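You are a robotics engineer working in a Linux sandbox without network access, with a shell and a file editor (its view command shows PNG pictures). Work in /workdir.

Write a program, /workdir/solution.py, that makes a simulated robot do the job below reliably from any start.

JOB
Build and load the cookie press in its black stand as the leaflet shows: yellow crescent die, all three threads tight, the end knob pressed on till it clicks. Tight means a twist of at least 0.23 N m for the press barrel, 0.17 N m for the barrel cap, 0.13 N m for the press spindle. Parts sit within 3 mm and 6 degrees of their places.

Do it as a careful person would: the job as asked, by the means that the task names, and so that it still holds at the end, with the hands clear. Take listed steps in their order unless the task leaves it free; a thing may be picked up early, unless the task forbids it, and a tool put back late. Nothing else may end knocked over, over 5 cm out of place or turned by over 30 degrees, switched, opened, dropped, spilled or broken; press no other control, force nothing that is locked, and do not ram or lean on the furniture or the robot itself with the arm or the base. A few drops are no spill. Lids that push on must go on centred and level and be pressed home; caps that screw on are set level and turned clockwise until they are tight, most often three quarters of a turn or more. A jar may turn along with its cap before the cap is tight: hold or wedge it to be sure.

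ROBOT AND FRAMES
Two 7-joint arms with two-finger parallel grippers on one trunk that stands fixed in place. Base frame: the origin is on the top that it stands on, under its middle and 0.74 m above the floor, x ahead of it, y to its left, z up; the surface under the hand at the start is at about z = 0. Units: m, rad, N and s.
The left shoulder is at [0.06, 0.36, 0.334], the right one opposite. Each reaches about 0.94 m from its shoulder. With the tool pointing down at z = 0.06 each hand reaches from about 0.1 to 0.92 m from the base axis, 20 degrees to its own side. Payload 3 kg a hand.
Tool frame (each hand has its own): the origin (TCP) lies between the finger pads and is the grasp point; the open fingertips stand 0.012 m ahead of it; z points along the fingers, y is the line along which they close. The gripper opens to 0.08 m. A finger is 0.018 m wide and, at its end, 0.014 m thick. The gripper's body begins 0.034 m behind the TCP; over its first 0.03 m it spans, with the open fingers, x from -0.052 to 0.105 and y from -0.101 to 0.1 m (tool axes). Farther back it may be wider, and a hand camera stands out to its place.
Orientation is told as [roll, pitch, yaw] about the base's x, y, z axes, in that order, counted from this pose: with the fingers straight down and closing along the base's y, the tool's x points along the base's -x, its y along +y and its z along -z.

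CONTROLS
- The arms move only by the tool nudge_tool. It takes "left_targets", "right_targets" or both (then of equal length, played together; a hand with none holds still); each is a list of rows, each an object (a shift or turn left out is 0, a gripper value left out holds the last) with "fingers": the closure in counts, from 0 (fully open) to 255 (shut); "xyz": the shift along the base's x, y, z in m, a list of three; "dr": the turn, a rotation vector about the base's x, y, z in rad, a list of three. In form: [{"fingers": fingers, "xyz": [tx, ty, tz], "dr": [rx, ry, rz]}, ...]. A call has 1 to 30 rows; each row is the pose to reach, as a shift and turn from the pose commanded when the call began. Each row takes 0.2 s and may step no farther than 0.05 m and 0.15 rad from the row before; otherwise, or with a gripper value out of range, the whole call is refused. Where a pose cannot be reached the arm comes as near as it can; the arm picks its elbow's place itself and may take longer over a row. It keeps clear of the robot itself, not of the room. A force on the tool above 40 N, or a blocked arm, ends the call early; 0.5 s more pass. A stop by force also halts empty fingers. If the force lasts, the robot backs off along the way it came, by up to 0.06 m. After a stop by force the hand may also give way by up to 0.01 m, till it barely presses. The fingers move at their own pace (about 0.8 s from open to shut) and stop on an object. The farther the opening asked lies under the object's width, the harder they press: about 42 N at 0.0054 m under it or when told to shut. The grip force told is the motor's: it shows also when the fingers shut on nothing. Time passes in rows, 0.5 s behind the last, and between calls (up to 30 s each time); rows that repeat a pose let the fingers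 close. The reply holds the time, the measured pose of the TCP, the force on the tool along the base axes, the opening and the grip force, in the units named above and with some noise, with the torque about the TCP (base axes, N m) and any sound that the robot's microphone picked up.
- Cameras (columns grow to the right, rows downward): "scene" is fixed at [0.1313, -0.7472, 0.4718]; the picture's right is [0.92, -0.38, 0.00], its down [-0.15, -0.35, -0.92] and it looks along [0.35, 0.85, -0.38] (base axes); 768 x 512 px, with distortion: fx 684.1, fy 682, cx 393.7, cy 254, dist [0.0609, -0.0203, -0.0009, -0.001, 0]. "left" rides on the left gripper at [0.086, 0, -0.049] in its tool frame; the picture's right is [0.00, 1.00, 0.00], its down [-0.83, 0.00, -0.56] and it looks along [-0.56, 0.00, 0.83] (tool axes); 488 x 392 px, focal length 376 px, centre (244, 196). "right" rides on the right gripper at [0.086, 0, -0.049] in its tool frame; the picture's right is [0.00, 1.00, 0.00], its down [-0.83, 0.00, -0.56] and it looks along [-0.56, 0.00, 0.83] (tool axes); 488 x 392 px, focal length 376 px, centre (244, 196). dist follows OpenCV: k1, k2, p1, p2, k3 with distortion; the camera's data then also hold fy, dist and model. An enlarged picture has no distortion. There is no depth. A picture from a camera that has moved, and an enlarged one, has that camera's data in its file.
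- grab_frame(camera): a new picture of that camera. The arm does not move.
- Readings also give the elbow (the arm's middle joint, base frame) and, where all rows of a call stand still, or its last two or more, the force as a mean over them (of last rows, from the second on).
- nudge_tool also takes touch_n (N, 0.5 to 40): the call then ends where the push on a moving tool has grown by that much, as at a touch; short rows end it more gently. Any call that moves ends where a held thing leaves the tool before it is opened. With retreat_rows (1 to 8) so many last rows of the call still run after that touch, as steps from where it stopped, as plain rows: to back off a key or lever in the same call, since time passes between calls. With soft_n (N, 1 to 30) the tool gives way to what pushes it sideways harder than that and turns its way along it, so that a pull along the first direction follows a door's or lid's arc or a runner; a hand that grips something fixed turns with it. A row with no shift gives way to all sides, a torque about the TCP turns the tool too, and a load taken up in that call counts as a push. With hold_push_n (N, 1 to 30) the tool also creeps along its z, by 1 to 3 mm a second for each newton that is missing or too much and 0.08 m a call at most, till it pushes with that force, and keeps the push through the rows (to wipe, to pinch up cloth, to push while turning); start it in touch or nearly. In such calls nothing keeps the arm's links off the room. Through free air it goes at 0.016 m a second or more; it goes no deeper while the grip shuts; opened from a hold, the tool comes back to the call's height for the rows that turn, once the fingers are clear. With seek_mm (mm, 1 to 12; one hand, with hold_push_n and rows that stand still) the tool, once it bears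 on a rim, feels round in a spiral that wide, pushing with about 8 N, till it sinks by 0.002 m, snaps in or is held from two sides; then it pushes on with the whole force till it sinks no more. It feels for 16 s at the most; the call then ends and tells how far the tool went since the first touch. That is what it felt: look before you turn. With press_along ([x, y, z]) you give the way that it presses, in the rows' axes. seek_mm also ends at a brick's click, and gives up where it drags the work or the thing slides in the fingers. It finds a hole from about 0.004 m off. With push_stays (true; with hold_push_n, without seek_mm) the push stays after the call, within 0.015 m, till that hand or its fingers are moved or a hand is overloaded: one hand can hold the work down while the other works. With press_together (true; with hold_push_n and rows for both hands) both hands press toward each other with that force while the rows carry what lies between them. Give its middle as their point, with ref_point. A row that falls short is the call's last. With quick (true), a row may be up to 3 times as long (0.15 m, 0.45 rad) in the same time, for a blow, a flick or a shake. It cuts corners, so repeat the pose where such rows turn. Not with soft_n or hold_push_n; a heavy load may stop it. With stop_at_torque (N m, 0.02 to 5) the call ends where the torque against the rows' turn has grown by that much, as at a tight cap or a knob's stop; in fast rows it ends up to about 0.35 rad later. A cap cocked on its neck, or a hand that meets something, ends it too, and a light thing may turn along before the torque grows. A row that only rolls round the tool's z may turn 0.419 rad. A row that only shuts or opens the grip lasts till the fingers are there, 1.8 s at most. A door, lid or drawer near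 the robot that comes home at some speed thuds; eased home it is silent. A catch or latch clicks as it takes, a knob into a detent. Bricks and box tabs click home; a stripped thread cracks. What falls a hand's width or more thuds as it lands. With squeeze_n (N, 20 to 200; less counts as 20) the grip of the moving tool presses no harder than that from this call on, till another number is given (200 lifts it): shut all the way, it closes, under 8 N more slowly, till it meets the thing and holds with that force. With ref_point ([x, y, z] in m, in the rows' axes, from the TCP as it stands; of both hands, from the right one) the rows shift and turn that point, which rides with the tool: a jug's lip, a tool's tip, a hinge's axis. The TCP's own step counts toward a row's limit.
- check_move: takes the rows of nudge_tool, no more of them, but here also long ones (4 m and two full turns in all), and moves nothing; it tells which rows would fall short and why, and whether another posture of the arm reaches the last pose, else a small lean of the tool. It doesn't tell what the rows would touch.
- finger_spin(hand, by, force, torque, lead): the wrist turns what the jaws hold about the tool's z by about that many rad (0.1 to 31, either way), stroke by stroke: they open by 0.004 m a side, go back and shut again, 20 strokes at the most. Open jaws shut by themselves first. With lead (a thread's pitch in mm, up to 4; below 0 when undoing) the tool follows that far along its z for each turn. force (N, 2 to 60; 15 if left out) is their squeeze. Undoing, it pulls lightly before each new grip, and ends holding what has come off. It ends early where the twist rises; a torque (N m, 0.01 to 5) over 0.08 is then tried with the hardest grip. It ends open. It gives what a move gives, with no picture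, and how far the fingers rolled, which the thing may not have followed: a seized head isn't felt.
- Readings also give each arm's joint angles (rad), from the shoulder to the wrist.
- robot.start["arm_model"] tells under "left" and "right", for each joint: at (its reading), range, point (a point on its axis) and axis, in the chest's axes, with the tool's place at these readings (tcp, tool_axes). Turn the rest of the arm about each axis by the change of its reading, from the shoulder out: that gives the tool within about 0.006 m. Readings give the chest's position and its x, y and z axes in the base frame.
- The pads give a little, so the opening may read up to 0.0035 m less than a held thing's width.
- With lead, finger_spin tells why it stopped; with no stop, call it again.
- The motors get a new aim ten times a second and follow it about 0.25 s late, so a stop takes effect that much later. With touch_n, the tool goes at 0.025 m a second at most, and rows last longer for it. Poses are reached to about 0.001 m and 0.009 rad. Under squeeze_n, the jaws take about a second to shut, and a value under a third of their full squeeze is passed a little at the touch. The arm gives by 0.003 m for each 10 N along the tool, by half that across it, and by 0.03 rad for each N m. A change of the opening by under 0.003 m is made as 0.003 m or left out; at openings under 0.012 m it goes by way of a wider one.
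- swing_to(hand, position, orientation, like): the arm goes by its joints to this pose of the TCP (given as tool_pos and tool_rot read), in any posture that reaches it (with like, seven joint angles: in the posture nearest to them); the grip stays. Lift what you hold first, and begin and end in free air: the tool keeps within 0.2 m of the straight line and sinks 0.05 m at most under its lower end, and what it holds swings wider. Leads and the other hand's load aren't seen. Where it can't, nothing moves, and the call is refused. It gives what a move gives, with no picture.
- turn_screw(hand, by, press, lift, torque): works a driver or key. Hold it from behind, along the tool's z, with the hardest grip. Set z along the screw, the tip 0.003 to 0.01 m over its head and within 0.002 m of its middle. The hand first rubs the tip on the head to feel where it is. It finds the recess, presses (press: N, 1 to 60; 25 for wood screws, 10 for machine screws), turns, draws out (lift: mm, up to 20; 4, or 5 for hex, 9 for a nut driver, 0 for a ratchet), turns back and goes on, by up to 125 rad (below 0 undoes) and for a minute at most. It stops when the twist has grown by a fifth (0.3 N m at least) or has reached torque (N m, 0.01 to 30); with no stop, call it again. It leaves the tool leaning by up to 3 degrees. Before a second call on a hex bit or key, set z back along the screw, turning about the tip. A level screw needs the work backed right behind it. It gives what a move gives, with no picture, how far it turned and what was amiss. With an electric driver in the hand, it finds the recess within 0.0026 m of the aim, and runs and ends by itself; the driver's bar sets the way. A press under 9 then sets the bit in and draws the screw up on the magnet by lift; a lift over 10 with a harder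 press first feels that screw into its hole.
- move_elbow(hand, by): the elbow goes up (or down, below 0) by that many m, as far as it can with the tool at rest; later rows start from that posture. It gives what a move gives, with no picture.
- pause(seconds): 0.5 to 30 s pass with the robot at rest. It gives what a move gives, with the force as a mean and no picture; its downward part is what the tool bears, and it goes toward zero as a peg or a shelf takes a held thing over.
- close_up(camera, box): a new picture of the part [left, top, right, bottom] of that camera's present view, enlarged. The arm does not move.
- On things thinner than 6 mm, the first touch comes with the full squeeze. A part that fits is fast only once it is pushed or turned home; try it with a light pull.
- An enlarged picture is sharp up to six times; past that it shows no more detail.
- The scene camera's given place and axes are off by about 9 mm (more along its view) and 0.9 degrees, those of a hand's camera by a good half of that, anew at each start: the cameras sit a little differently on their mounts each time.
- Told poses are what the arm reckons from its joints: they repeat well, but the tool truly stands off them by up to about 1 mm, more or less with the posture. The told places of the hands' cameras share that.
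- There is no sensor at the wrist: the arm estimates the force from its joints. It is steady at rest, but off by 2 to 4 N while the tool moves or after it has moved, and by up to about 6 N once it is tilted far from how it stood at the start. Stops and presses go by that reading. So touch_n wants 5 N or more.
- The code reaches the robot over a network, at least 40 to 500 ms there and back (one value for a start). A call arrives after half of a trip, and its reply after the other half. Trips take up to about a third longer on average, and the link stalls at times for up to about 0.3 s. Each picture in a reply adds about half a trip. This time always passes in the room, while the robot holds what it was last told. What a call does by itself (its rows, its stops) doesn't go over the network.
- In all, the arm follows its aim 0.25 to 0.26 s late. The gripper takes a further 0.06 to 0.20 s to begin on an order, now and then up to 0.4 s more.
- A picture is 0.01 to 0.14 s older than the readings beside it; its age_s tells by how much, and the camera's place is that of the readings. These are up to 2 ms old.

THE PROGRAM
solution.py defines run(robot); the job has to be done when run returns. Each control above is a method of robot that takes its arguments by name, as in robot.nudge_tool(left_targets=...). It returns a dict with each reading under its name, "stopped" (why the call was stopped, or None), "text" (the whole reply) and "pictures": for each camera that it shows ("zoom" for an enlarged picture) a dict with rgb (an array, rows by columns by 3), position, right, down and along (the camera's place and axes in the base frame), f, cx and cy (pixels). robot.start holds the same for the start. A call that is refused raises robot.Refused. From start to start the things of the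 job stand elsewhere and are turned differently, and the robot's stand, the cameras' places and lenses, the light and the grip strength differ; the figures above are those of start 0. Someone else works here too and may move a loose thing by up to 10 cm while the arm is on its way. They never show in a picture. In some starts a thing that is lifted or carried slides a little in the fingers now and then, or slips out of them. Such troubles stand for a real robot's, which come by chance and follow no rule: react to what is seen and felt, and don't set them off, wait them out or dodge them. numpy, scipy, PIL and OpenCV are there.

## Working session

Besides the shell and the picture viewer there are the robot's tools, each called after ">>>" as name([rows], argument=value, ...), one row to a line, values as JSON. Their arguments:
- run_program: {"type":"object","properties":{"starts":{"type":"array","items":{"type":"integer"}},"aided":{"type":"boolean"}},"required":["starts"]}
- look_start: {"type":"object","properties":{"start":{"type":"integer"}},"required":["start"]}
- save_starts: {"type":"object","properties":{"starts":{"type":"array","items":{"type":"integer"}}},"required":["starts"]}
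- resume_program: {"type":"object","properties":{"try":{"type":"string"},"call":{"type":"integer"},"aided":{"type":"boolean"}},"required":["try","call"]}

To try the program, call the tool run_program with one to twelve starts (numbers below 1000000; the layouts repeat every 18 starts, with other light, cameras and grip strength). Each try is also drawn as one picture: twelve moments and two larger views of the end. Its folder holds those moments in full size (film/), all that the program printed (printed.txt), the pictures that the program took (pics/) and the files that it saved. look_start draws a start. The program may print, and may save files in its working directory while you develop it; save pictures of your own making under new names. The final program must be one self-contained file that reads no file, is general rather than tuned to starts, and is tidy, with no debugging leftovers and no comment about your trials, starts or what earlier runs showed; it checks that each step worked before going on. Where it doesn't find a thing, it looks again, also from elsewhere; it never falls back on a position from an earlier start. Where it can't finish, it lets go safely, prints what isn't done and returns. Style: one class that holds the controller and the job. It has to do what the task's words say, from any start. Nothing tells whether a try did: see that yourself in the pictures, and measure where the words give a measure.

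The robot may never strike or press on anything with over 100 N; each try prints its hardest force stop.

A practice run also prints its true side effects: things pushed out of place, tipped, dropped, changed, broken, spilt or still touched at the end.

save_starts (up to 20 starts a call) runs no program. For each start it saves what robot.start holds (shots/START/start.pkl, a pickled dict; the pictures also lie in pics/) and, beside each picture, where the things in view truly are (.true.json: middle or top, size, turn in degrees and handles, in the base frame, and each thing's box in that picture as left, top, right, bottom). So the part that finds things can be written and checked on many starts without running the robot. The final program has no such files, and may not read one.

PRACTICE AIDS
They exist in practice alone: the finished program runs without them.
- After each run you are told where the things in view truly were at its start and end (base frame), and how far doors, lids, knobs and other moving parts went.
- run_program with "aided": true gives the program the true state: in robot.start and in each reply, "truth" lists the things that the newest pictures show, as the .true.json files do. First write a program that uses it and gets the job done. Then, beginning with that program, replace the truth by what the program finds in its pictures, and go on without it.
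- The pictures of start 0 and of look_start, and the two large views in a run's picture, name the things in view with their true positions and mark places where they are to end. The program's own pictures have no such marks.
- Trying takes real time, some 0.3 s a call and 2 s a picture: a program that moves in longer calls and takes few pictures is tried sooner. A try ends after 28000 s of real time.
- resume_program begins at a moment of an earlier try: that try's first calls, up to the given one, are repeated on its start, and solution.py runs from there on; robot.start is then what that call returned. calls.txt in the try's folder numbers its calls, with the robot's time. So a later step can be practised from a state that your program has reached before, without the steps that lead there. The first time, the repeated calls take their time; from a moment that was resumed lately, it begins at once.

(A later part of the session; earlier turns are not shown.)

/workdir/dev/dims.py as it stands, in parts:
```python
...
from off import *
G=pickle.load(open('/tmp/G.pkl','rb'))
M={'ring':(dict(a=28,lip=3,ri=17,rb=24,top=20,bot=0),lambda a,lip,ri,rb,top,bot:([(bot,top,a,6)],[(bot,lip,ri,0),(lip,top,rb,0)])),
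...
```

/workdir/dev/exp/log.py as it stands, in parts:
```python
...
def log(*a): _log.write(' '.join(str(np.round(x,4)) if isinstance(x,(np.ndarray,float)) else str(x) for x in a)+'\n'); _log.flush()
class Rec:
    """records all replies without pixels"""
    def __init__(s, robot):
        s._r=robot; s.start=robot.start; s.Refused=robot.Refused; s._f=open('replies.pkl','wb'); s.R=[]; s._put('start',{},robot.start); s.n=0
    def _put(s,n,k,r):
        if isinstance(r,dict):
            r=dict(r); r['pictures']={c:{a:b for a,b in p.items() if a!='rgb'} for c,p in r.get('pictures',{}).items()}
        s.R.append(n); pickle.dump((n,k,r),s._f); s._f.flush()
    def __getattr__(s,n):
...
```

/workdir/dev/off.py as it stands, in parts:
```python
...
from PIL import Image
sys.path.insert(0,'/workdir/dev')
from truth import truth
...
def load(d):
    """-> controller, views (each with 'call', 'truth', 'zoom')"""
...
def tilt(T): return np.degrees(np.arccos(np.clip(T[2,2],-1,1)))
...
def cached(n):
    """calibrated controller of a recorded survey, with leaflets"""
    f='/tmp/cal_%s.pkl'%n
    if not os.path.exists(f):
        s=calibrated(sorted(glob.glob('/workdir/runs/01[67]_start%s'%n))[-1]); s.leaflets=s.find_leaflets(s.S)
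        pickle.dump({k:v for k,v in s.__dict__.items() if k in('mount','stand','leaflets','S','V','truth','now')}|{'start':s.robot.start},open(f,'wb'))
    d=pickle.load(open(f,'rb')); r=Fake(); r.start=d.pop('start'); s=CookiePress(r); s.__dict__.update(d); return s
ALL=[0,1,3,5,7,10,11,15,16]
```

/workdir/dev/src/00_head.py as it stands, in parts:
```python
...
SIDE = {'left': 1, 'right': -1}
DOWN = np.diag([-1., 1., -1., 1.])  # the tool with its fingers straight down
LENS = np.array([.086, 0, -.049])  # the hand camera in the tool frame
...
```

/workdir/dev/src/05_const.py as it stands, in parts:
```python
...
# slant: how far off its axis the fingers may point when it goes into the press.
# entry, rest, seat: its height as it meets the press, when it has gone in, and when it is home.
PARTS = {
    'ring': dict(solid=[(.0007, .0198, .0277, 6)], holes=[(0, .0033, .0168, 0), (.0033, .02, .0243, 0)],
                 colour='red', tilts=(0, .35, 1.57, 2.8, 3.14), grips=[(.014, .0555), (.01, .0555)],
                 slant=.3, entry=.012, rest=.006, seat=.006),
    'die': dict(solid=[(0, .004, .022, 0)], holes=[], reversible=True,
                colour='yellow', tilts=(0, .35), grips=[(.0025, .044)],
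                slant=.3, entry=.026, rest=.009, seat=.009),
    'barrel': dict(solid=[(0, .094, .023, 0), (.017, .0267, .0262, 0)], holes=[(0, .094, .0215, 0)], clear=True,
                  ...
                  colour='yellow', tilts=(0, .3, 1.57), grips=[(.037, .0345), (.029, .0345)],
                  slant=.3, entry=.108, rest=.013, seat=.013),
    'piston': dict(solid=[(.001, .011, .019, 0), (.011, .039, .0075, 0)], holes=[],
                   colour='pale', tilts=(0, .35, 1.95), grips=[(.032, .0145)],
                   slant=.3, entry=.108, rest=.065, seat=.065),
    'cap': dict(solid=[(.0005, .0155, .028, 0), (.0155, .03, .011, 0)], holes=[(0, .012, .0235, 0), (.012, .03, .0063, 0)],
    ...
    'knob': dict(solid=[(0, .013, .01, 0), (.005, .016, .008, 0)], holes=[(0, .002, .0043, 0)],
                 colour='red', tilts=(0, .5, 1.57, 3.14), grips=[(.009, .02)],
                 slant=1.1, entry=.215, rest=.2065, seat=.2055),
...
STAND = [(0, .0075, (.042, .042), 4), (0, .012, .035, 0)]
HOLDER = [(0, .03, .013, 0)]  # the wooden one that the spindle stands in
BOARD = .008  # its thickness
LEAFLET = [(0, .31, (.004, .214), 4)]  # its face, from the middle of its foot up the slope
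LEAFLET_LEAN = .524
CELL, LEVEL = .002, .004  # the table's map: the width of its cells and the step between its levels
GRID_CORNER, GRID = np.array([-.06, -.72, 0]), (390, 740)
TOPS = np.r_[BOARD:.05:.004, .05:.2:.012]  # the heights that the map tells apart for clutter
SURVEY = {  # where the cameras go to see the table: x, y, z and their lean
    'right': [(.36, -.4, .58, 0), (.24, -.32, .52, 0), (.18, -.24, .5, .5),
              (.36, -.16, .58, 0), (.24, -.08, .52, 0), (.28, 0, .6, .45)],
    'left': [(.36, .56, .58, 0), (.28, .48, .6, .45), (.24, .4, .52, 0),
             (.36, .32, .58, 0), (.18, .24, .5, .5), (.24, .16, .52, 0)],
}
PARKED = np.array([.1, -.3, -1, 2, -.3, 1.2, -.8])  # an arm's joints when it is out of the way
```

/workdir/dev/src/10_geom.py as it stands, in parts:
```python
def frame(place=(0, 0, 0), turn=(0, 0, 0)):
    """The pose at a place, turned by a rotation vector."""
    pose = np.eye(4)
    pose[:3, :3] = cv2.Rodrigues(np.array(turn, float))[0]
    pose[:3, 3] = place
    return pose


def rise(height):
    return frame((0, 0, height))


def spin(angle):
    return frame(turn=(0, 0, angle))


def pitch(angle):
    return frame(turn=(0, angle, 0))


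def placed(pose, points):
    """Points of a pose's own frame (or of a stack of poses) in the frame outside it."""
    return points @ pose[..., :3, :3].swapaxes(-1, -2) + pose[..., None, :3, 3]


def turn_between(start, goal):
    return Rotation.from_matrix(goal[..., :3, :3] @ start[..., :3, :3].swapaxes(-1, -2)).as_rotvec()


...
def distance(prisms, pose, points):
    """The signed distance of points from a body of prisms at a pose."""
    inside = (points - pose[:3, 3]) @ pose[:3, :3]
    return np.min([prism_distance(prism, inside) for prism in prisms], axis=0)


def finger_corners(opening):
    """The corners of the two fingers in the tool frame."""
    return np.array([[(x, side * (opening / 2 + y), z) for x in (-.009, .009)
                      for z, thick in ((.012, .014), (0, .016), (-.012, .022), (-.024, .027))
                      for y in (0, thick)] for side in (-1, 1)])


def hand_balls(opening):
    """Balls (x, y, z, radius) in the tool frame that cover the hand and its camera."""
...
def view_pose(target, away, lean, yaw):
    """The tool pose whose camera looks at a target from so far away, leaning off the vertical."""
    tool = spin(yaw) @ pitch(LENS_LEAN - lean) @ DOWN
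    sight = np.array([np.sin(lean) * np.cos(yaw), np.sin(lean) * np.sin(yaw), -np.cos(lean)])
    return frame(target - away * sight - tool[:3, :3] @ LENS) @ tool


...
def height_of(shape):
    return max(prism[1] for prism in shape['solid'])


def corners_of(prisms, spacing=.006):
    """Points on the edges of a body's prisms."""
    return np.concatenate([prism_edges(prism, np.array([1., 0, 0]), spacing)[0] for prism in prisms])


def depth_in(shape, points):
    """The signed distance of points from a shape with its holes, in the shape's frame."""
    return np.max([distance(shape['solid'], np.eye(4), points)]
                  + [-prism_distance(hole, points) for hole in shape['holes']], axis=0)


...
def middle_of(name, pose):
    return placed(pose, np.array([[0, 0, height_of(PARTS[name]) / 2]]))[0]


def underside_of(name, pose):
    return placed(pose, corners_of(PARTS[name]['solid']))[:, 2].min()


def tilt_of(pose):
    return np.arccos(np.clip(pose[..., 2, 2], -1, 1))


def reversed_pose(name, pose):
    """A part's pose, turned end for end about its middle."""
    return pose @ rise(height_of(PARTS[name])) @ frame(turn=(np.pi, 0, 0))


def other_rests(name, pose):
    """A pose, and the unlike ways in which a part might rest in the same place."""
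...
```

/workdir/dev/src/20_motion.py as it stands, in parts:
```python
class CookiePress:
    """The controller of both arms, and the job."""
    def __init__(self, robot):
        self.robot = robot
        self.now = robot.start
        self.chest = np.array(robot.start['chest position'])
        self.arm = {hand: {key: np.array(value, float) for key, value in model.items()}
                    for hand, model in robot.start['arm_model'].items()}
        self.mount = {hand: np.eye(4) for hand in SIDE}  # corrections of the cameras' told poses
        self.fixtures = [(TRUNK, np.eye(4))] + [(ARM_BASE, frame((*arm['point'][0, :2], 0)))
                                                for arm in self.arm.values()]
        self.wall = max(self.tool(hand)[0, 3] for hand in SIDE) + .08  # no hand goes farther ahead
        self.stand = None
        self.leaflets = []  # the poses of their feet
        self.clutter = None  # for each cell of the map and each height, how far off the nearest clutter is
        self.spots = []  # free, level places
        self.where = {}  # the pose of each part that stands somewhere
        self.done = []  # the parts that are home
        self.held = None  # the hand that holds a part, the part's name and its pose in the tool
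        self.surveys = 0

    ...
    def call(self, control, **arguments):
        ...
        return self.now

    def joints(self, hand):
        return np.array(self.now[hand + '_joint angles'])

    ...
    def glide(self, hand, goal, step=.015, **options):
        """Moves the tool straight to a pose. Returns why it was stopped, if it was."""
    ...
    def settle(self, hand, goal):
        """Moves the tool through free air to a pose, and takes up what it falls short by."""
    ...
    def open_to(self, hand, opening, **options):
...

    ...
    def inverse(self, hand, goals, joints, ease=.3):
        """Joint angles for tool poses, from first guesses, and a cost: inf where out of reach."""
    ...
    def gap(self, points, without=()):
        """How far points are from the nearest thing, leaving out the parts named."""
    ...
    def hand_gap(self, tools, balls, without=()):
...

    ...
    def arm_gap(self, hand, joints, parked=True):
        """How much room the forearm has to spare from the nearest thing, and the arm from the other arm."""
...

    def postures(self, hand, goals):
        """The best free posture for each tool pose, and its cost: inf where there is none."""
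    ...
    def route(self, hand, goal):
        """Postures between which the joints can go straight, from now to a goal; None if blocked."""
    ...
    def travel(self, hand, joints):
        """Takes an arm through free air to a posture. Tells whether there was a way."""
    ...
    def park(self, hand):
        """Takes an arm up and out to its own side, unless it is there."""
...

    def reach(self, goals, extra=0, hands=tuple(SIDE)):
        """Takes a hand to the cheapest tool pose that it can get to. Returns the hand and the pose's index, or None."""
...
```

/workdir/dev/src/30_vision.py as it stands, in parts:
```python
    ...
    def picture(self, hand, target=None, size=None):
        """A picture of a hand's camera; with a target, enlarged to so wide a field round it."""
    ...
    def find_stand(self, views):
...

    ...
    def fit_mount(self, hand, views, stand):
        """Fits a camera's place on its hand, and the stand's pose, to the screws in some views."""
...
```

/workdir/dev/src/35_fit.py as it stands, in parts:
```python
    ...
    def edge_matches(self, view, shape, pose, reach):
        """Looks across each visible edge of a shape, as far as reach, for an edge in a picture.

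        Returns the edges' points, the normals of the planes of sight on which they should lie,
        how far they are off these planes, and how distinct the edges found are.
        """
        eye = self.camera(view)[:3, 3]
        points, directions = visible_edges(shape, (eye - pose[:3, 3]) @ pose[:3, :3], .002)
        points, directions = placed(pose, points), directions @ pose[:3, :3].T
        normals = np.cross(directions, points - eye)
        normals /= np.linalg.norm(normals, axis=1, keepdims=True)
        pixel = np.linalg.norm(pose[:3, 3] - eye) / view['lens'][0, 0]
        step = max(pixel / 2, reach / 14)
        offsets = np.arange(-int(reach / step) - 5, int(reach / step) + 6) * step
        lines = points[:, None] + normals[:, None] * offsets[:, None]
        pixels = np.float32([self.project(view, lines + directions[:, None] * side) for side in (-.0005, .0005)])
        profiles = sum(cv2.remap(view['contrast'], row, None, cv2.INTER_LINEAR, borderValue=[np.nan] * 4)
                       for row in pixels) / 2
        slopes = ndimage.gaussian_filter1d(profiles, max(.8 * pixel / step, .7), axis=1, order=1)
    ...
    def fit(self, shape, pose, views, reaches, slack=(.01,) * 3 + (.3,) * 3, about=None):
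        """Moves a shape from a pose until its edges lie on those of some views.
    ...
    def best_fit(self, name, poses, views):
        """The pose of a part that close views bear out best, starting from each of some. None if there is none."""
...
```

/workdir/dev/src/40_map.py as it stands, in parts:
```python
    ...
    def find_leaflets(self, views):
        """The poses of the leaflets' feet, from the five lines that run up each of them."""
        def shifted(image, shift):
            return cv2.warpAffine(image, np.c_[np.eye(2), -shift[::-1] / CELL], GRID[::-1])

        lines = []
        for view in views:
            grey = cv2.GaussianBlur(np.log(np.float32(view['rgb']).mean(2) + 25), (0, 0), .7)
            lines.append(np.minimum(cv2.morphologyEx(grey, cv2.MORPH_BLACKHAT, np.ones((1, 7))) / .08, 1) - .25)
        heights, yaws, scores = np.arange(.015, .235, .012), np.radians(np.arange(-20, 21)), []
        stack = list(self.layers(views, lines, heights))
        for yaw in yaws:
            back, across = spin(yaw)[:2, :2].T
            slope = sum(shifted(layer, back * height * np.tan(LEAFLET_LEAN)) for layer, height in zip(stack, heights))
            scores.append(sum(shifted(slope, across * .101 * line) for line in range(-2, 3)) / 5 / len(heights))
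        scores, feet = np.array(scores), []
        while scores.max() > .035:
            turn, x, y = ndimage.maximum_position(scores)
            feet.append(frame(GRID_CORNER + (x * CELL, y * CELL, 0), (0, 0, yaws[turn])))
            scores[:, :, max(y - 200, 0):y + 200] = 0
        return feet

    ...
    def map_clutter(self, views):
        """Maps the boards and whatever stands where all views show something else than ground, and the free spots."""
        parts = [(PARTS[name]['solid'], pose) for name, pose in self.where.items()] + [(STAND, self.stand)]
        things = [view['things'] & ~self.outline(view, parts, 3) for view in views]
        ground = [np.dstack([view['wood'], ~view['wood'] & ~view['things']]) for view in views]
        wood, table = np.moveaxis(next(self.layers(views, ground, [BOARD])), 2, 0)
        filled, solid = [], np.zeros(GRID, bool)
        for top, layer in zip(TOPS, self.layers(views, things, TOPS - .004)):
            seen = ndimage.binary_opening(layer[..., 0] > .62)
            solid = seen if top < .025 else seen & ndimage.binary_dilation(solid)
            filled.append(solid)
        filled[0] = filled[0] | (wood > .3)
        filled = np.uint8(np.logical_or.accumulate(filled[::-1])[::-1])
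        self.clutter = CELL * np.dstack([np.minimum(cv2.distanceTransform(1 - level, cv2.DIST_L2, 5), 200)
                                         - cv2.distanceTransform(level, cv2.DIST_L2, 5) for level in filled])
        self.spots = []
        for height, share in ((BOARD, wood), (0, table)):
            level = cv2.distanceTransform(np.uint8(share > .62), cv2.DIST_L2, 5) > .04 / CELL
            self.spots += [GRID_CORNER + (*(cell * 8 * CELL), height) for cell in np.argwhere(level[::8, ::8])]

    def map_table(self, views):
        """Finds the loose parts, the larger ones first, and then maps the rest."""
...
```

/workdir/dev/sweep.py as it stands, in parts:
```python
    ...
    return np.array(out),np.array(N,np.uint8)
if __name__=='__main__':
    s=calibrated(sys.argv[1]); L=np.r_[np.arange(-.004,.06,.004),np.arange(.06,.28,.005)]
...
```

```bash
cd /workdir; python3 - <<'E'
p='dev/src/05_const.py'; s=open(p).read()
s=s.replace("np.array([-.06, -.72, 0]), (390, 740)","np.array([-.06, -.7, 0]), (390, 800)")
s=s.replace("# entry, rest, seat: its height as it meets the press, when it has gone in, and when it is home.","# entry, rest, seat: its height as it meets the press, when it has gone in, and when it is home.\n# A part without a rest goes in farther than the fingers can follow, and is let go over the rim.")
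s=s.replace("entry=.026, rest=.009, seat=.009","entry=.026, seat=.009").replace("entry=.108, rest=.013, seat=.013","entry=.108, seat=.013").replace("entry=.108, rest=.065, seat=.065","entry=.108, seat=.065")
s=s.replace("grips=[(.009, .02)]","grips=[(.009, .02), (.011, .02), (.005, .02)]")
s=s.replace("LEAFLET = [(0, .31, (.004, .214), 4)]  # its face, from the middle of its foot up the slope\n","""LEAFLET = [(0, .31, (.004, .214), 4)]  # its face, from the middle of its foot up the slope
LEAFLET_PROP = [(0, .2, (.05, .2), 4)]  # the room behind it
""")
s+="PLAY = .014  # how much wider than a part the fingers open\n"
open(p,'w').write(s)

p='dev/src/40_map.py'; s=open(p).read()
s=s.replace("""        scores, feet = np.array(scores), []
""","""        scores, feet = np.array(scores), []
        scores[:, :int((self.stand[0, 3] - GRID_CORNER[0]) / CELL)] = 0
""")
s=s.replace("filled[0] = filled[0] | (wood > .3)","filled[0] = filled[0] | ndimage.binary_fill_holes(wood > .3)")
open(p,'w').write(s)

p='dev/src/35_fit.py'; s=open(p).read()
s=s.replace("""        normals = np.cross(directions, points - eye)
""","""        if np.hypot(*(pose - self.stand)[:2, 3]) < .03:  # the press may hide some of it
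            rays = points + (eye - points) * (.002 * np.arange(1, 14) ** 2)[:, None, None]
            for other in self.done:
                if not PARTS[other].get('clear'):
                    hidden = depth_in(PARTS[other], placed(np.linalg.inv(self.where[other]), rays)).min(0) < -.0005
                    points, directions, rays = points[~hidden], directions[~hidden], rays[:, ~hidden]
        if not len(points):
            return points, points, np.zeros(0), np.zeros(0)
        normals = np.cross(directions, points - eye)
""")
open(p,'w').write(s)
E
cat > dev/src/50_look.py <<'E'

    # Looking for things

    def survey(self):
        """Pictures of the whole table from above; each survey takes them from other places."""
        shift = np.array([(0, 0, 0), (.05, .04, -.02), (.02, -.04, .02)][self.surveys % 3])
        self.surveys += 1
        return [self.picture(hand) for hand, places in SURVEY.items() for *place, lean in places
                if self.reach([view_pose(place + shift, 0, lean, 0)], hands=[hand])]

    def calibrate(self, hand, stand, survey):
        """Looks at the stand from all round to learn how a camera sits. Returns the stand's pose or None."""
        views = [view for view in survey if view['hand'] == hand]
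        for away, lean, yaws in ((.42, .3, (0,)), (.26, .55, (0,)), (.28, 0, (0,)), (.27, .45, (1.4, 1)),
                                 (.27, .45, (-1.4, -1)), (.3, .15, (2.6, -2.6)), (.38, 0, (1.2, -1.2))):
            if self.reach([view_pose(stand, away, lean, yaw) for yaw in yaws], hands=[hand]):
                views.append(self.picture(hand, stand, .14))
        return self.fit_mount(hand, views, stand)

    def set_up(self):
        """Finds the stand, calibrates the cameras and maps the table."""
        for hand in SIDE:
            tool = self.tool(hand)
            self.glide(hand, rise(max(.4 - tool[2, 3], 0)) @ tool, step=.04)
        for _ in range(3):
            views = self.survey()
            stand = self.find_stand(views)
            poses = [self.calibrate(hand, stand, views) for hand in SIDE]
            if all(pose is not None for pose in poses):
                break
        else:
            raise RuntimeError('the stand was not found')
        self.stand = frame((poses[0] + poses[1])[:3, 3] / 2) @ spin((yaw_of(poses[0]) + yaw_of(poses[1])) / 2)
        self.fixtures.append((STAND, self.stand))
        self.leaflets = self.find_leaflets(views)
        for foot in self.leaflets:
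            self.fixtures += [(LEAFLET, foot @ pitch(LEAFLET_LEAN)), (LEAFLET_PROP, foot @ frame((.17, 0, 0)))]
            self.wall = max(self.wall, foot[0, 3] + .19)
        self.map_table(views)
        spindle = self.where.get('spindle')
        if spindle is not None and tilt_of(spindle) < .2:
            self.fixtures.append((HOLDER, frame((*spindle[:2, 3], BOARD))))

    def look_at(self, name, count):
        """Enlarged pictures of the place where a part is thought to be, each from another side."""
        target = middle_of(name, self.where[name])
        size = 2 * np.abs(corners_of(PARTS[name]['solid']) - (0, 0, height_of(PARTS[name]) / 2)).max() + .05
        leans, yaws = np.reshape(np.meshgrid((.15, .5, .8), np.arange(12) * np.pi / 6), (2, -1))
        goals = np.array([view_pose(target, .24, lean, yaw) for lean, yaw in zip(leans, yaws)])
        sights = (placed(goals, LENS[None])[:, 0] - target) / .24
        lines = target + sights[:, None] * np.arange(.035, .2, .005)[:, None]
        cost = 3 * np.abs(leans - .55) + 8 * (self.gap(lines, [name, *self.done]).min(1) < .005)
        views = []
        for _ in range(count):
            choice = self.reach(goals, cost)
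            if choice:
                views.append(self.picture(choice[0], target, size))
                cost = cost + 30 * np.maximum(sights @ sights[choice[1]] - .7, 0)
        return views

    def on_press(self, name):
        return np.hypot(*(middle_of(name, self.where[name]) - self.stand[:3, 3])[:2]) < .03

    def study(self, name):
        """Looks closely where a part is thought to be and notes its pose. Tells whether it is there."""
        shape, pose = PARTS[name], self.where[name]
        views = self.look_at(name, 2 if self.on_press(name) else 3)
        poses = [pose @ spin(yaw) for yaw in (-.5, -.25, .25)] + other_rests(name, pose)
        if self.on_press(name):
            poses += [rise(height - pose[2, 3]) @ pose for height in np.linspace(shape['seat'], shape['entry'], 4)]
        pose = self.best_fit(name, poses, views) if len(views) > 1 else None
        if pose is None:
            del self.where[name]
            return False
        if tilt_of(pose) < .08 and not self.on_press(name):  # it stands on level ground
            pose = frame(middle_of(name, pose)) @ spin(yaw_of(pose)) @ rise(-height_of(shape) / 2)
        self.where[name] = pose
        return True

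    def find(self, name):
        """Makes sure where a part is: where it was last, else anywhere on the table, else on the press."""
        for _ in range(3):
            if name in self.where and self.study(name):
                return
            self.map_table(self.survey())
            if name in self.where and self.study(name):
                return
            self.where[name] = self.seats(name)[0]
        raise RuntimeError(f'the {name} was not found')
E
cat > dev/src/60_grasp.py <<'E'

    # Taking parts and putting them down

    def seats(self, name):
        """The poses of a part in the finished press, for each way round that it fits."""
        if name == 'ring':
            yaws = np.pi / 6 + np.arange(6) * np.pi / 3
        elif name == 'handle':
            yaws = yaw_of(self.where['spindle']) - yaw_of(self.stand) + np.arange(6) * np.pi / 3
        else:
            yaws = np.arange(12) * np.pi / 6
        return np.array([self.stand @ spin(yaw) @ rise(PARTS[name]['seat']) for yaw in yaws])

    def seatings(self, name, grip, width):
        """The tool poses that bring a held part to the press, each with the free one to which it is then lowered."""
        shape, hold = PARTS[name], np.linalg.inv(grip)
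        if tilt_of(hold @ DOWN) > shape['slant'] + .15:
            return []
        fingertips = placed(hold, finger_corners(width).reshape(-1, 3))[:, 2].min()
        lowest = shape.get('rest', shape['entry'] + .0015 - fingertips)
        seats = self.seats(name) @ rise(-shape['seat'])
        ends = seats @ rise(lowest) @ hold
        free = self.hand_gap(ends, hand_balls(width + PLAY), [name]) > -.0005
        return list(zip((seats @ rise(shape['entry'] + .03) @ hold)[free], ends[free]))

    def put_downs(self, name, grip, width):
        """Tool poses that set a held part down at the origin, and their costs: the more upright it ends, the less."""
        balls, options = hand_balls(width + PLAY), []
        steady = {'spindle': 0, 'barrel': .2, 'dough': .2}.get(name, .55)  # it rights itself from so far
        for tip in np.arange(-18, 19) * np.pi / 18:
            tool = pitch(np.arctan2(grip[0, 2], -grip[2, 2]) + tip) @ DOWN
            tool = rise(-underside_of(name, tool @ grip)) @ tool
            off = np.abs(tilt_of(tool @ grip) - np.array([0, np.pi / 2, np.pi]))
            cost = np.where(off < (steady, .36, steady), (0, 20, 40) + 8 * off, np.inf).min()
            if np.isfinite(cost) and (placed(tool, balls[:, :3])[:, 2] - balls[:, 3]).min() > -.001:
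                options.append((cost + tilt_of(tool @ DOWN), tool))
        return sorted(options, key=lambda option: option[0])

    def grasps(self, name):
        """Ways to take a part: a cost, the tool's pose, the part's pose in it, its width, and if it can go straight in."""
        shape, rests = PARTS[name], [self.where[name]]
        if shape.get('reversible') and tilt_of(rests[0]) > 1:
            rests.append(reversed_pose(name, rests[0]))
        options = []
        for pose, (rank, (site, width)), depth, slant in itertools.product(
                rests, enumerate(shape['grips']), (.007, .0095), np.arange(-16, 17) * np.pi / 18):
            yaws = {0: np.arctan2(pose[2, 1], pose[2, 0]) + np.arange(24) * np.pi / 12,
                    4: (0, np.pi), 6: np.pi / 6 + np.arange(6) * np.pi / 3}[shape['solid'][0][3]]
            tools = np.array([pose @ spin(yaw) for yaw in yaws]) @ rise(site) @ pitch(slant) @ DOWN @ rise(-depth)
            tools, balls = tools[tilt_of(tools @ DOWN) < 1.2], hand_balls(width + PLAY)
            if not len(tools) or (distance(shape['solid'], pose, placed(tools[0], balls[:, :3])) - balls[:, 3]).min() < .003:
                continue
            gaps = np.min([self.gap(placed(tools @ rise(-back), balls[:, :3]), [name]) for back in (0, .012, .03, .06)],
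                          axis=0) - balls[:, 3]
            costs = (.4 * (np.maximum(1 - gaps / .008, 0) ** 2).sum(1) + 5000 * np.maximum(-gaps.min(1) - .0005, 0)
                     + 1.5 * rank + 600 * (depth - .007) + 2 * tilt_of(tools @ DOWN))
            for failed in self.failed:
                costs += 10 * (np.abs(tools - failed).max((1, 2)) < .3)
            downs = self.put_downs(name, np.linalg.inv(tools[0]) @ pose, width)
            for cost, tool in zip(costs[gaps.min(1) > -.006], tools[gaps.min(1) > -.006]):
                grip = np.linalg.inv(tool) @ pose
                if abs(slant) <= shape['slant'] + .06:
                    options.append((cost + 5 * abs(slant), tool, grip, width, True))
                if downs:
                    options.append((cost + 14 + downs[0][0], tool, grip, width, False))
        return sorted(options, key=lambda option: option[0])

    def approach(self, name):
        """Takes a hand to the best grasp that it can make, but 6 cm short. Returns the hand and the grasp."""
        options = self.grasps(name)
        for first in range(0, min(len(options), 1200), 150):
            batch, choices = options[first:first + 150], []
            tools = np.array([option[1] for option in batch])
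            for hand in SIDE:
                joints, cost = self.postures(hand, tools @ rise(-.06))
                there, strain = self.inverse(hand, tools, joints, ease=0)
                strain[self.arm_gap(hand, there) < 0] = np.inf
                cost = (cost + strain + self.inverse(hand, rise(.06) @ tools, there, ease=0)[1]) / 2
                choices += zip(cost + [option[0] for option in batch], itertools.repeat(hand), joints, batch)
            for cost, hand, joints, (_, tool, grip, width, direct) in sorted(choices, key=lambda choice: choice[0])[:25]:
                overs = [over for over, _ in self.seatings(name, grip, width)] if direct else []
                if np.isinf(cost) or direct and (not overs or self.postures(hand, overs)[1].min() > 15):
                    continue
                self.park(*set(SIDE) - {hand})
                self.open_to(hand, width + PLAY)
                if self.travel(hand, joints):
                    return hand, tool, grip, width, direct
        raise RuntimeError(f'the {name} cannot be reached')

    def pick(self, name):
        """Takes a part and lifts it. Tells whether it can go straight into the press."""
        shape = PARTS[name]
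        hand, tool, grip, width, direct = self.approach(name)
        for back in (.05, .025):  # it may have been moved meanwhile
            self.settle(hand, tool @ rise(-back))
            middle = middle_of(name, self.where[name])
            pose, found = self.fit(shape, self.where[name], [self.picture(hand, middle, .14)], (.004, .003, .002, .0012),
                                   (.002, .002, .0004, .01, .01, .02), frame(middle))
            if found.mean() < (.22 if shape.get('clear') else .35):
                raise RuntimeError(f'the {name} is no longer where it was')
            self.where[name], tool = pose, pose @ np.linalg.inv(grip)
        self.settle(hand, tool @ rise(-.025))
        if self.glide(hand, tool, step=.005, touch_n=7) and np.linalg.norm((self.tool(hand) - tool)[:3, 3]) > .003:
            self.failed.append(tool)
            raise RuntimeError(f'the fingers met something on their way to the {name}')
        self.grip(hand, name, width)
        tool = self.tool(hand)
        grip = np.linalg.inv(tool) @ self.where.pop(name)
        self.held, self.width = (hand, name, centred(name, grip)), width
        if not self.holding():
            self.where[name] = pose
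            self.failed.append(tool)
            raise RuntimeError(f'the fingers missed the {name}')
        ways = [[rise(far) @ tool for far in (.015, .03, .06)], [tool @ rise(-far) for far in (.015, .03, .06)]]
        up, back = (self.hand_gap(np.array(way), self.balls(hand)).min() for way in ways)
        stopped = self.glide(hand, ways[bool(up < min(back, 0) and tilt_of(pose) > 1)][-1], step=.008)
        if stopped or not self.holding():
            raise RuntimeError(f'the {name} did not come up: {stopped}')
        return direct

    def grip(self, hand, name, width):
        """Closes the fingers on a part: on soft dough only a little past its width."""
        if PARTS[name].get('soft'):
            self.open_to(hand, width - .0045)
        else:
            self.open_to(hand, 0, squeeze_n=40 if name == 'knob' else 30)

    def holding(self):
        """Tells whether the part taken is still between the fingers."""
        hand, name, _ = self.held
        self.call('pause', seconds=.5)
        if PARTS[name].get('soft'):
            return self.now[hand + '_grip_force'] > .8
        return -.0045 < self.now[hand + '_opening'] - self.width < .003

    def check_grip(self):
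        """Looks how the held part sits in the fingers, since it may have slid."""
        hand, name, grip = self.held
        if not self.holding():
            raise RuntimeError(f'the {name} has slipped out')
        tool = self.tool(hand)
        view = self.picture(hand, middle_of(name, tool @ grip), height_of(PARTS[name]) + .07)
        fits = [self.fit(PARTS[name], tool @ frame((0, 0, slide), (0, tip, 0)) @ grip, [view], (.004, .003, .002, .0012, .0008),
                         (.001, .0003, .002, .01, .04, .01), tool) for slide in (0, .005) for tip in (0, -.1, .1)]
        pose, found = max(fits, key=lambda fit: fit[1].mean())
        if found.mean() > fits[0][1].mean() + .02 or found.mean() > .25:
            self.held = hand, name, np.linalg.inv(tool) @ pose

    def let_go(self, hand, width):
        """Opens the fingers a little and backs away."""
        self.open_to(hand, width + PLAY)
        self.held = None
        self.glide(hand, self.tool(hand) @ rise(-.05), step=.008)

    def put_down(self):
        """Sets the held part on a free spot, as nearly upright as the hand can."""
        hand, name, grip = self.held
        spots = np.array(self.spots)
        room = np.min([self.gap(spots + (0, 0, height)) - height for height in (.02, .05)], axis=0)
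        around = spots[:, None] + np.c_[placed(np.array([spin(yaw) for yaw in np.arange(8) * np.pi / 4]),
                                               np.array([[.06, 0, .02]]))[:, 0]]
        cost = (np.hypot(*(spots - self.stand[:3, 3] - (0, 0, 0))[:, :2].T) * 10 + 4 * np.abs(spots[:, 0] - .3)
                - 200 * self.gap(around).min(1).clip(None, .02) + 100 * (room < -.003)
                + 100 * (np.hypot(*(spots - self.stand[:3, 3])[:, :2].T) < .13))
        chosen = []
        for index in np.argsort(cost):
            if len(chosen) < 6 and all(np.linalg.norm(spots[index] - spots[other]) > .05 for other in chosen):
                chosen.append(index)
        for _, tool in self.put_downs(name, grip, self.width)[:5]:
            under = frame(-middle_of(name, tool @ grip) * (1, 1, 0)) @ tool
            goals = np.array([frame(spots[index], (0, 0, yaw)) @ under for index in chosen for yaw in np.arange(12) * np.pi / 6])
            balls = hand_balls(self.width + PLAY)
            blocked = np.minimum(self.hand_gap(goals, balls) + .002, self.hand_gap(goals @ rise(-.05), balls) - .01) < 0
            extra = np.repeat(cost[chosen], 12) + self.postures(hand, goals)[1] + np.where(blocked, np.inf, 0)
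            choice = self.reach(rise(.04) @ goals, extra, [hand])
            if choice:
                break
        else:
            raise RuntimeError(f'there is no room to put the {name} down')
        goal = goals[choice[1]]
        self.check_grip()
        grip = self.held[2]
        goal = rise(underside_of(name, goal @ self.held[2]) * -1 + spots[chosen[choice[1] // 12]][2]) @ goal
        self.settle(hand, rise(.012) @ goal)
        self.glide(hand, rise(-(.0005 if PARTS[name].get('soft') else .006)) @ goal, step=.002, touch_n=5)
        self.where[name] = self.tool(hand) @ grip
        self.let_go(hand, self.width)
E
cat > dev/src/70_job.py <<'E'

    # The job

    def insert(self):
        """Lowers the held part into the press by touch. Tells whether the hand could get there."""
        hand, name, grip = self.held
        shape = PARTS[name]
        overs = [over for over, _ in self.seatings(name, grip, self.width)]
        choice = overs and self.reach(overs, hands=[hand])
        if not choice:
            return False
        self.settle(hand, rise(-.018) @ overs[choice[1]])
        self.check_grip()
        ends = [end for _, end in self.seatings(name, self.held[2], self.width)]
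        if not ends:
            return False
        end = min(ends, key=lambda end: np.linalg.norm(turn_between(self.tool(hand), end)))
        height = (end @ self.held[2])[2, 3]
        self.settle(hand, rise(shape['entry'] + .006 - height) @ end)
        if name == 'handle':  # first over the pin, then onto the hexagon
            pass
        self.glide(hand, rise(-.004 * ('rest' in shape)) @ end, step=.002, touch_n=6)
        short = self.tool(hand)[2, 3] - end[2, 3]
        if short > .002:
            self.press(hand, 10, seek_mm=4)
            short = self.tool(hand)[2, 3] - end[2, 3]
        if not self.holding() or short > .003:
            raise RuntimeError(f'the {name} did not go in')
        self.where[name] = min(self.seats(name), key=lambda seat: np.linalg.norm(
            turn_between(seat, self.tool(hand) @ self.held[2])))
        if name == 'knob':
            self.fastened = 'snap' in self.press(hand, 20)['text']
        elif 'twist' in shape and tilt_of(self.tool(hand) @ DOWN) < .05:
            self.screw(hand, name)
        self.let_go(hand, self.width)
        return True

    def press(self, hand, force, **options):
        """Pushes straight down."""
        return self.call('nudge_tool', **{hand + '_targets': [{}] * 10}, hold_push_n=force,
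                         press_along=[0, 0, -1], **options)

    def screw(self, hand, name):
        """Turns the part between the fingers until it is tight."""
        self.held = None
        for _ in range(4):
            text = self.call('finger_spin', hand=hand, by=31, force=25, torque=PARTS[name]['twist'], lead=2)['text']
            self.fastened = 'rose to the torque' in text
            if self.fastened or 'hold nothing' in text:
                return

    def fasten(self, name):
        """Comes down on a part that sits loose in the press, and screws or presses it home."""
        shape, (site, width) = PARTS[name], PARTS[name]['grips'][0]
        height = self.where[name][2, 3] + (height_of(shape) + .012 if name == 'knob' else site + .007)
        goals = np.array([self.stand @ spin(yaw) @ rise(height) @ DOWN for yaw in np.arange(12) * np.pi / 6])
        choice = self.reach(rise(.06) @ goals)
        if not choice:
            raise RuntimeError('the press cannot be reached')
        hand, goal = choice[0], goals[choice[1]]
        if name == 'knob':
            self.open_to(hand, 0)
            self.settle(hand, rise(.006) @ goal)
            self.glide(hand, rise(-.004) @ goal, step=.002, touch_n=6)
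            self.press(hand, 30)
            self.fastened = True
        else:
            self.open_to(hand, width + 2 * PLAY)
            self.settle(hand, rise(.04) @ goal)
            if not self.glide(hand, goal, step=.004, touch_n=7):
                self.screw(hand, name)
        self.let_go(hand, width)

    def recover(self):
        """After a mishap: puts down what is still held, and gets the hands into free air."""
        if self.held and self.holding():
            self.glide(self.held[0], rise(.05) @ self.tool(self.held[0]), step=.008)
            self.put_down()
        self.held = None
        for hand in SIDE:
            if self.hand_gap(self.tool(hand)[None], self.balls(hand))[0] < .02:
                self.open_to(hand, self.now[hand + '_opening'] + .006)
                self.glide(hand, self.tool(hand) @ rise(-.05), step=.008)

    def mount_part(self, name):
        """Looks at a part and takes the next step with it, over and over, until it is home."""
        shape = PARTS[name]
        needs_fastening = 'twist' in shape or name == 'knob'
        self.fastened, self.failed = False, []
        for _ in range(10):
            try:
                self.find(name)
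                pose = self.where[name]
                aside = np.hypot(*(middle_of(name, pose) - self.stand[:3, 3])[:2])
                above = pose[2, 3] - shape['seat']
                if aside < .003 and abs(above) < .003 and tilt_of(pose) < .1 and self.fastened >= needs_fastening:
                    self.done.append(name)
                    return
                if needs_fastening and aside < .008 and tilt_of(pose) < .15 and -.003 < above < shape['rest'] - shape['seat'] + .003:
                    self.fasten(name)
                else:
                    self.fastened = False
                    if not (self.pick(name) and self.insert()):
                        self.put_down()
            except (RuntimeError, self.robot.Refused) as trouble:
                print(trouble)
                self.recover()
        raise RuntimeError(f'the {name} could not be fitted')

    def run(self):
        try:
            self.set_up()
            for name in PARTS:
                self.mount_part(name)
        except (RuntimeError, self.robot.Refused) as trouble:
            print(f'Not done: {", ".join(name for name in PARTS if name not in self.done)} ({trouble})')
        for hand in SIDE:
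            self.park(hand)


def run(robot):
    CookiePress(robot).run()
E
cat >> dev/src/10_geom.py <<'E'


def yaw_of(pose):
    return np.arctan2(pose[1, 0], pose[0, 0])


def centred(name, grip):
    """A part's pose in the tool once the fingers have closed on it: its axis lies midway between them."""
    axis = grip[:3, 2] * (1, 0, 1)
    grip = frame(turn=np.cross(grip[:3, 2], axis / np.linalg.norm(axis))) @ grip
    return frame((0, -grip[1, 3], 0)) @ grip
E
sed -i 's/        self.surveys = 0/        self.width = None  # that of the held part between the fingers\n        self.fastened = False  # whether the part in work was felt to tighten or heard to click\n        self.failed = []  # the grasps at it that went wrong\n        self.surveys = 0/' dev/src/20_motion.py
cat > dev/exp/trace.py <<'E'

import traceback
_N={'ring':'nose ring','die':'crescent die','barrel':'press barrel','dough':'dough log','piston':'press piston','cap':'barrel cap','spindle':'press spindle','handle':'cross handle','knob':'end knob'}
def _p(T): return '[%.4f %.4f %.4f t%.1f y%.1f]'%(*T[:3,3],np.degrees(min(tilt_of(T),tilt_of(T@DOWN))),np.degrees(yaw_of(T)))
def _tr(s,n):
    t=s.robot.TR.get(_N[n]); return 'true %s t%s y%s'%(t['centre'],t.get('tilt'),t.get('yaw')) if t else ''
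def _w(s,n): return '%s mid %s t%.1f y%.1f %s'%(n,middle_of(n,s.where[n]).round(4),np.degrees(tilt_of(s.where[n])),np.degrees(yaw_of(s.where[n])),_tr(s,n)) if n in s.where else n+' unknown '+_tr(s,n)
def _g(g): return '[%.1f %.1f %.1f | %.1f %.1f %.1f]'%(*(g[:3,3]*1e3),*np.degrees(g[:2,2]),np.degrees(yaw_of(g@DOWN)))
def _hook(name,after):
    f=getattr(CookiePress,name)
    def g(s,*a,**k):
        t=time.process_time(); r=f(s,*a,**k); m=after(s,r,*a,**k)
        if m: log('%4d %4.0f'%(len(s.robot.R)-1,s.now['clock']),name,m,'(%.0fs)'%(time.process_time()-t) if time.process_time()-t>3 else '')
        return r
    setattr(CookiePress,name,g)
_hook('calibrate',lambda s,r,h,*a:h+' '+(_p(r) if r is not None else 'None'))
_hook('map_table',lambda s,r,v:'%d views; missing %s; leaflets %s'%(len(v),[n for n in PARTS if n not in s.where],[_p(f) for f in s.leaflets]))
_hook('study',lambda s,r,n:_w(s,n)+' share %.2f'%s._sh)
_hook('approach',lambda s,r,n:'%s tool %s grip %s direct %s'%(r[0],_p(r[1]),_g(r[2]),r[4]))
_hook('pick',lambda s,r,n:'open %.4f force %.1f grip %s'%(s.now[s.held[0]+'_opening'],s.now[s.held[0]+'_grip_force'],_g(s.held[2])))
_hook('check_grip',lambda s,r:_g(s.held[2])+' mid %s '%middle_of(s.held[1],s.tool(s.held[0])@s.held[2]).round(4)+_tr(s,s.held[1])+' share %.2f'%s._sh)
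_hook('glide',lambda s,r,h,goal,step=0,**k:'%s goal %s at %s %s F%s'%(h,_p(goal),_p(s.tool(h)),(r or '')[-40:],s.now[h+'_wrist_force']) if r or k else '')
_hook('press',lambda s,r,h,f,**k:'%s at %s %s'%(k,_p(s.tool(h)),_txt(r)))
_hook('put_down',lambda s,r:'done')
_hook('travel',lambda s,r,h,q:'' if r else 'no way '+h)
_hook('call',lambda s,r,c,**k:_p(s.tool(k['hand']))+' '+_txt(r) if c=='finger_spin' else '')
def _txt(r): return ' / '.join(l for l in r['text'].split('\n') if not any(l.strip().startswith(w) for w in ('left','right','clock','chest')))[:420]
_fit=CookiePress.fit
def _fit2(s,shape,pose,views,reaches,*a):
    r=_fit(s,shape,pose,views,reaches,*a); s._all=getattr(s,'_all',[])+[r[1].mean()]
    if a and len(reaches)==4: log('          last look: shift',((r[0]-pose)[:3,3]*1e3).round(1),'share %.2f'%r[1].mean())
    return r
CookiePress.fit=_fit2
def _sh(s): v=max(getattr(s,'_all',[]) or [0]); s._all=[]; return v
CookiePress._sh=property(_sh)
_pic=CookiePress.picture
def _pic2(s,*a): s._all=[]; return _pic(s,*a)
CookiePress.picture=_pic2
_print=print
def print(*a): log('   !!!',*a); _print(*a)
def run(robot):
    try: CookiePress(Rec(robot)).run()
    except Exception: log(traceback.format_exc()); raise
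E
python3 - <<'E'
p='/workdir/dev/exp/log.py'; s=open(p).read()
s=s.replace("s.R=[]; s._put","s.R=[]; s.TR={}; s._put").replace("        if isinstance(r,dict):\n","        if isinstance(r,dict):\n            s.TR.update({t['name']:t for t in r.get('truth',[])})\n")
open(p,'w').write(s)
E
bash dev/build.sh dev/exp/log.py dev/exp/trace.py; rm /tmp/cal_*
cat > /tmp/p.py <<'E'
import sys,time; sys.path.insert(0,'/workdir/dev')
from off import *
def ready(d):
    s=cached(d); s.fixtures.append((STAND,s.stand))
    for foot in s.leaflets:
        s.fixtures += [(LEAFLET, foot @ pitch(LEAFLET_LEAN)), (LEAFLET_PROP, foot @ frame((.17, 0, 0)))]; s.wall=max(s.wall,foot[0,3]+.19)
    s.map_table(s.S); s.now=dict(s.now)
    for h in SIDE: s.now[h+'_joint angles']=PARKED
    s.park=lambda h:None; s.open_to=lambda *a,**k:None; s.travel=lambda h,q: s.route(h,q) is not None
    return s
if __name__=='__main__':
  G=pickle.load(open('/tmp/G.pkl','rb'))
  for d in sys.argv[1:] or ALL:
    s=ready(d); print(d,len(s.leaflets),s.wall-s.stand[0,3])
    for n in PARTS:
        s.where[n]=G.get(('runs/017_start%s'%d,n),s.where[n]); t=time.time()
        try:
            h,tool,grip,w,direct=s.approach(n); pd=s.put_downs(n,grip,w)
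            print('  %-7s tilt %3.0f %-5s direct %d world tilt %3.0f slant %4.0f site %.4f gap %.4f'%(n,tilt(s.where[n]),h,direct,tilt(tool@DOWN),np.degrees(np.arctan2(grip[0,2],-grip[2,2])),np.linalg.inv(grip)[2,3],s.hand_gap(tool[None],hand_balls(w+PLAY),[n])[0]),'' if direct else 'down %.0f'%tilt(pd[0][1]@grip),'%.1fs'%(time.time()-t))
        except RuntimeError as e: print('  ',n,e,time.time()-t)
        s.where[n]=s.seats(n)[0]
E
python3 /tmp/p.py 5 10 1 3
```

```text
5 2 0.4019247735731016
  ring    tilt  15 right direct 1 world tilt  15 slant   -0 site 0.0210 gap 0.0103  1.0s
  die     tilt   0 right direct 1 world tilt   0 slant    0 site 0.0095 gap 0.0051  0.9s
  barrel  tilt  93 left  direct 0 world tilt   7 slant -100 site 0.0048 gap 0.0062 down 90 1.9s
  dough   tilt   1 right direct 1 world tilt   1 slant    0 site 0.0440 gap 0.0296  1.3s
  piston  tilt   1 right direct 1 world tilt   1 slant   -0 site 0.0390 gap 0.0283  0.9s
  cap     tilt  11 left  direct 1 world tilt  11 slant   -0 site 0.0180 gap 0.0048  1.6s
  spindle tilt   0 left  direct 1 world tilt   0 slant    0 site 0.0850 gap 0.0714  1.1s
  handle  tilt   0 left  direct 1 world tilt   0 slant    0 site 0.0140 gap 0.0019  0.5s
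  knob    tilt   3 right direct 1 world tilt   7 slant  -10 site 0.0159 gap 0.0020  2.0s
10 2 0.39805285280919583
  ring    tilt   1 right direct 1 world tilt   1 slant   -0 site 0.0210 gap 0.0082  1.1s
  die     tilt   1 right direct 1 world tilt  10 slant   10 site 0.0094 gap 0.0028  0.9s
  barrel  tilt  96 right direct 0 world tilt  30 slant   70 site 0.0624 gap 0.0027 down 0 2.0s
  dough   tilt   4 right direct 1 world tilt   7 slant  -10 site 0.0439 gap 0.0104  1.4s
  piston  tilt   1 left  direct 1 world tilt   1 slant    0 site 0.0390 gap 0.0062  1.2s
  cap     tilt   1 left  direct 1 world tilt   1 slant   -0 site 0.0180 gap 0.0036  1.5s
  spindle tilt   1 left  direct 1 world tilt   1 slant    0 site 0.0850 gap 0.0582  1.2s
   handle the handle cannot be reached 0.19775819778442383
  knob    tilt  87 left  direct 1 world tilt  37 slant  -50 site 0.0151 gap -0.0025  2.5s
1 2 0.3981968465255947
  ring    tilt   1 right direct 1 world tilt   1 slant    0 site 0.0210 gap 0.0094  1.0s
  die     tilt   2 right direct 1 world tilt   2 slant   -0 site 0.0095 gap 0.0051  0.9s
  barrel  tilt  93 left  direct 0 world tilt  38 slant   70 site 0.0762 gap -0.0040 down 0 1.7s
  dough   tilt   1 right direct 1 world tilt   1 slant    0 site 0.0440 gap 0.0296  1.2s
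  piston  tilt  18 left  direct 1 world tilt  18 slant   -0 site 0.0390 gap 0.0272  1.0s
  cap     tilt   1 left  direct 1 world tilt   1 slant    0 site 0.0180 gap 0.0031  1.4s
  spindle tilt   0 left  direct 1 world tilt   0 slant    0 site 0.0850 gap 0.0715  1.1s
  handle  tilt   3 left  direct 1 world tilt   3 slant    0 site 0.0140 gap 0.0004  0.6s
  knob    tilt 171 left  direct 0 world tilt  29 slant  160 site -0.0039 gap 0.0001 down 110 1.7s
3 2 0.42676909072814595
  ring    tilt   1 left  direct 1 world tilt   1 slant   -0 site 0.0210 gap 0.0005  0.8s
  die     tilt   0 right direct 1 world tilt   0 slant   -0 site 0.0095 gap 0.0051  0.8s
  barrel  tilt   1 right direct 1 world tilt   1 slant   -0 site 0.0800 gap 0.0265  1.1s
  dough   tilt   0 right direct 1 world tilt   0 slant   -0 site 0.0440 gap 0.0312  1.1s
  piston  tilt  15 left  direct 1 world tilt   7 slant   20 site 0.0386 gap 0.0083  1.1s
  cap     tilt  12 left  direct 1 world tilt  12 slant    0 site 0.0180 gap 0.0008  1.7s
  spindle tilt   1 left  direct 1 world tilt   1 slant   -0 site 0.0850 gap 0.0729  1.2s
  handle  tilt   1 right direct 1 world tilt  20 slant   20 site 0.0159 gap 0.0010  0.5s
  knob    tilt  12 right direct 1 world tilt  12 slant    0 site 0.0160 gap 0.0006  2.1s
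```

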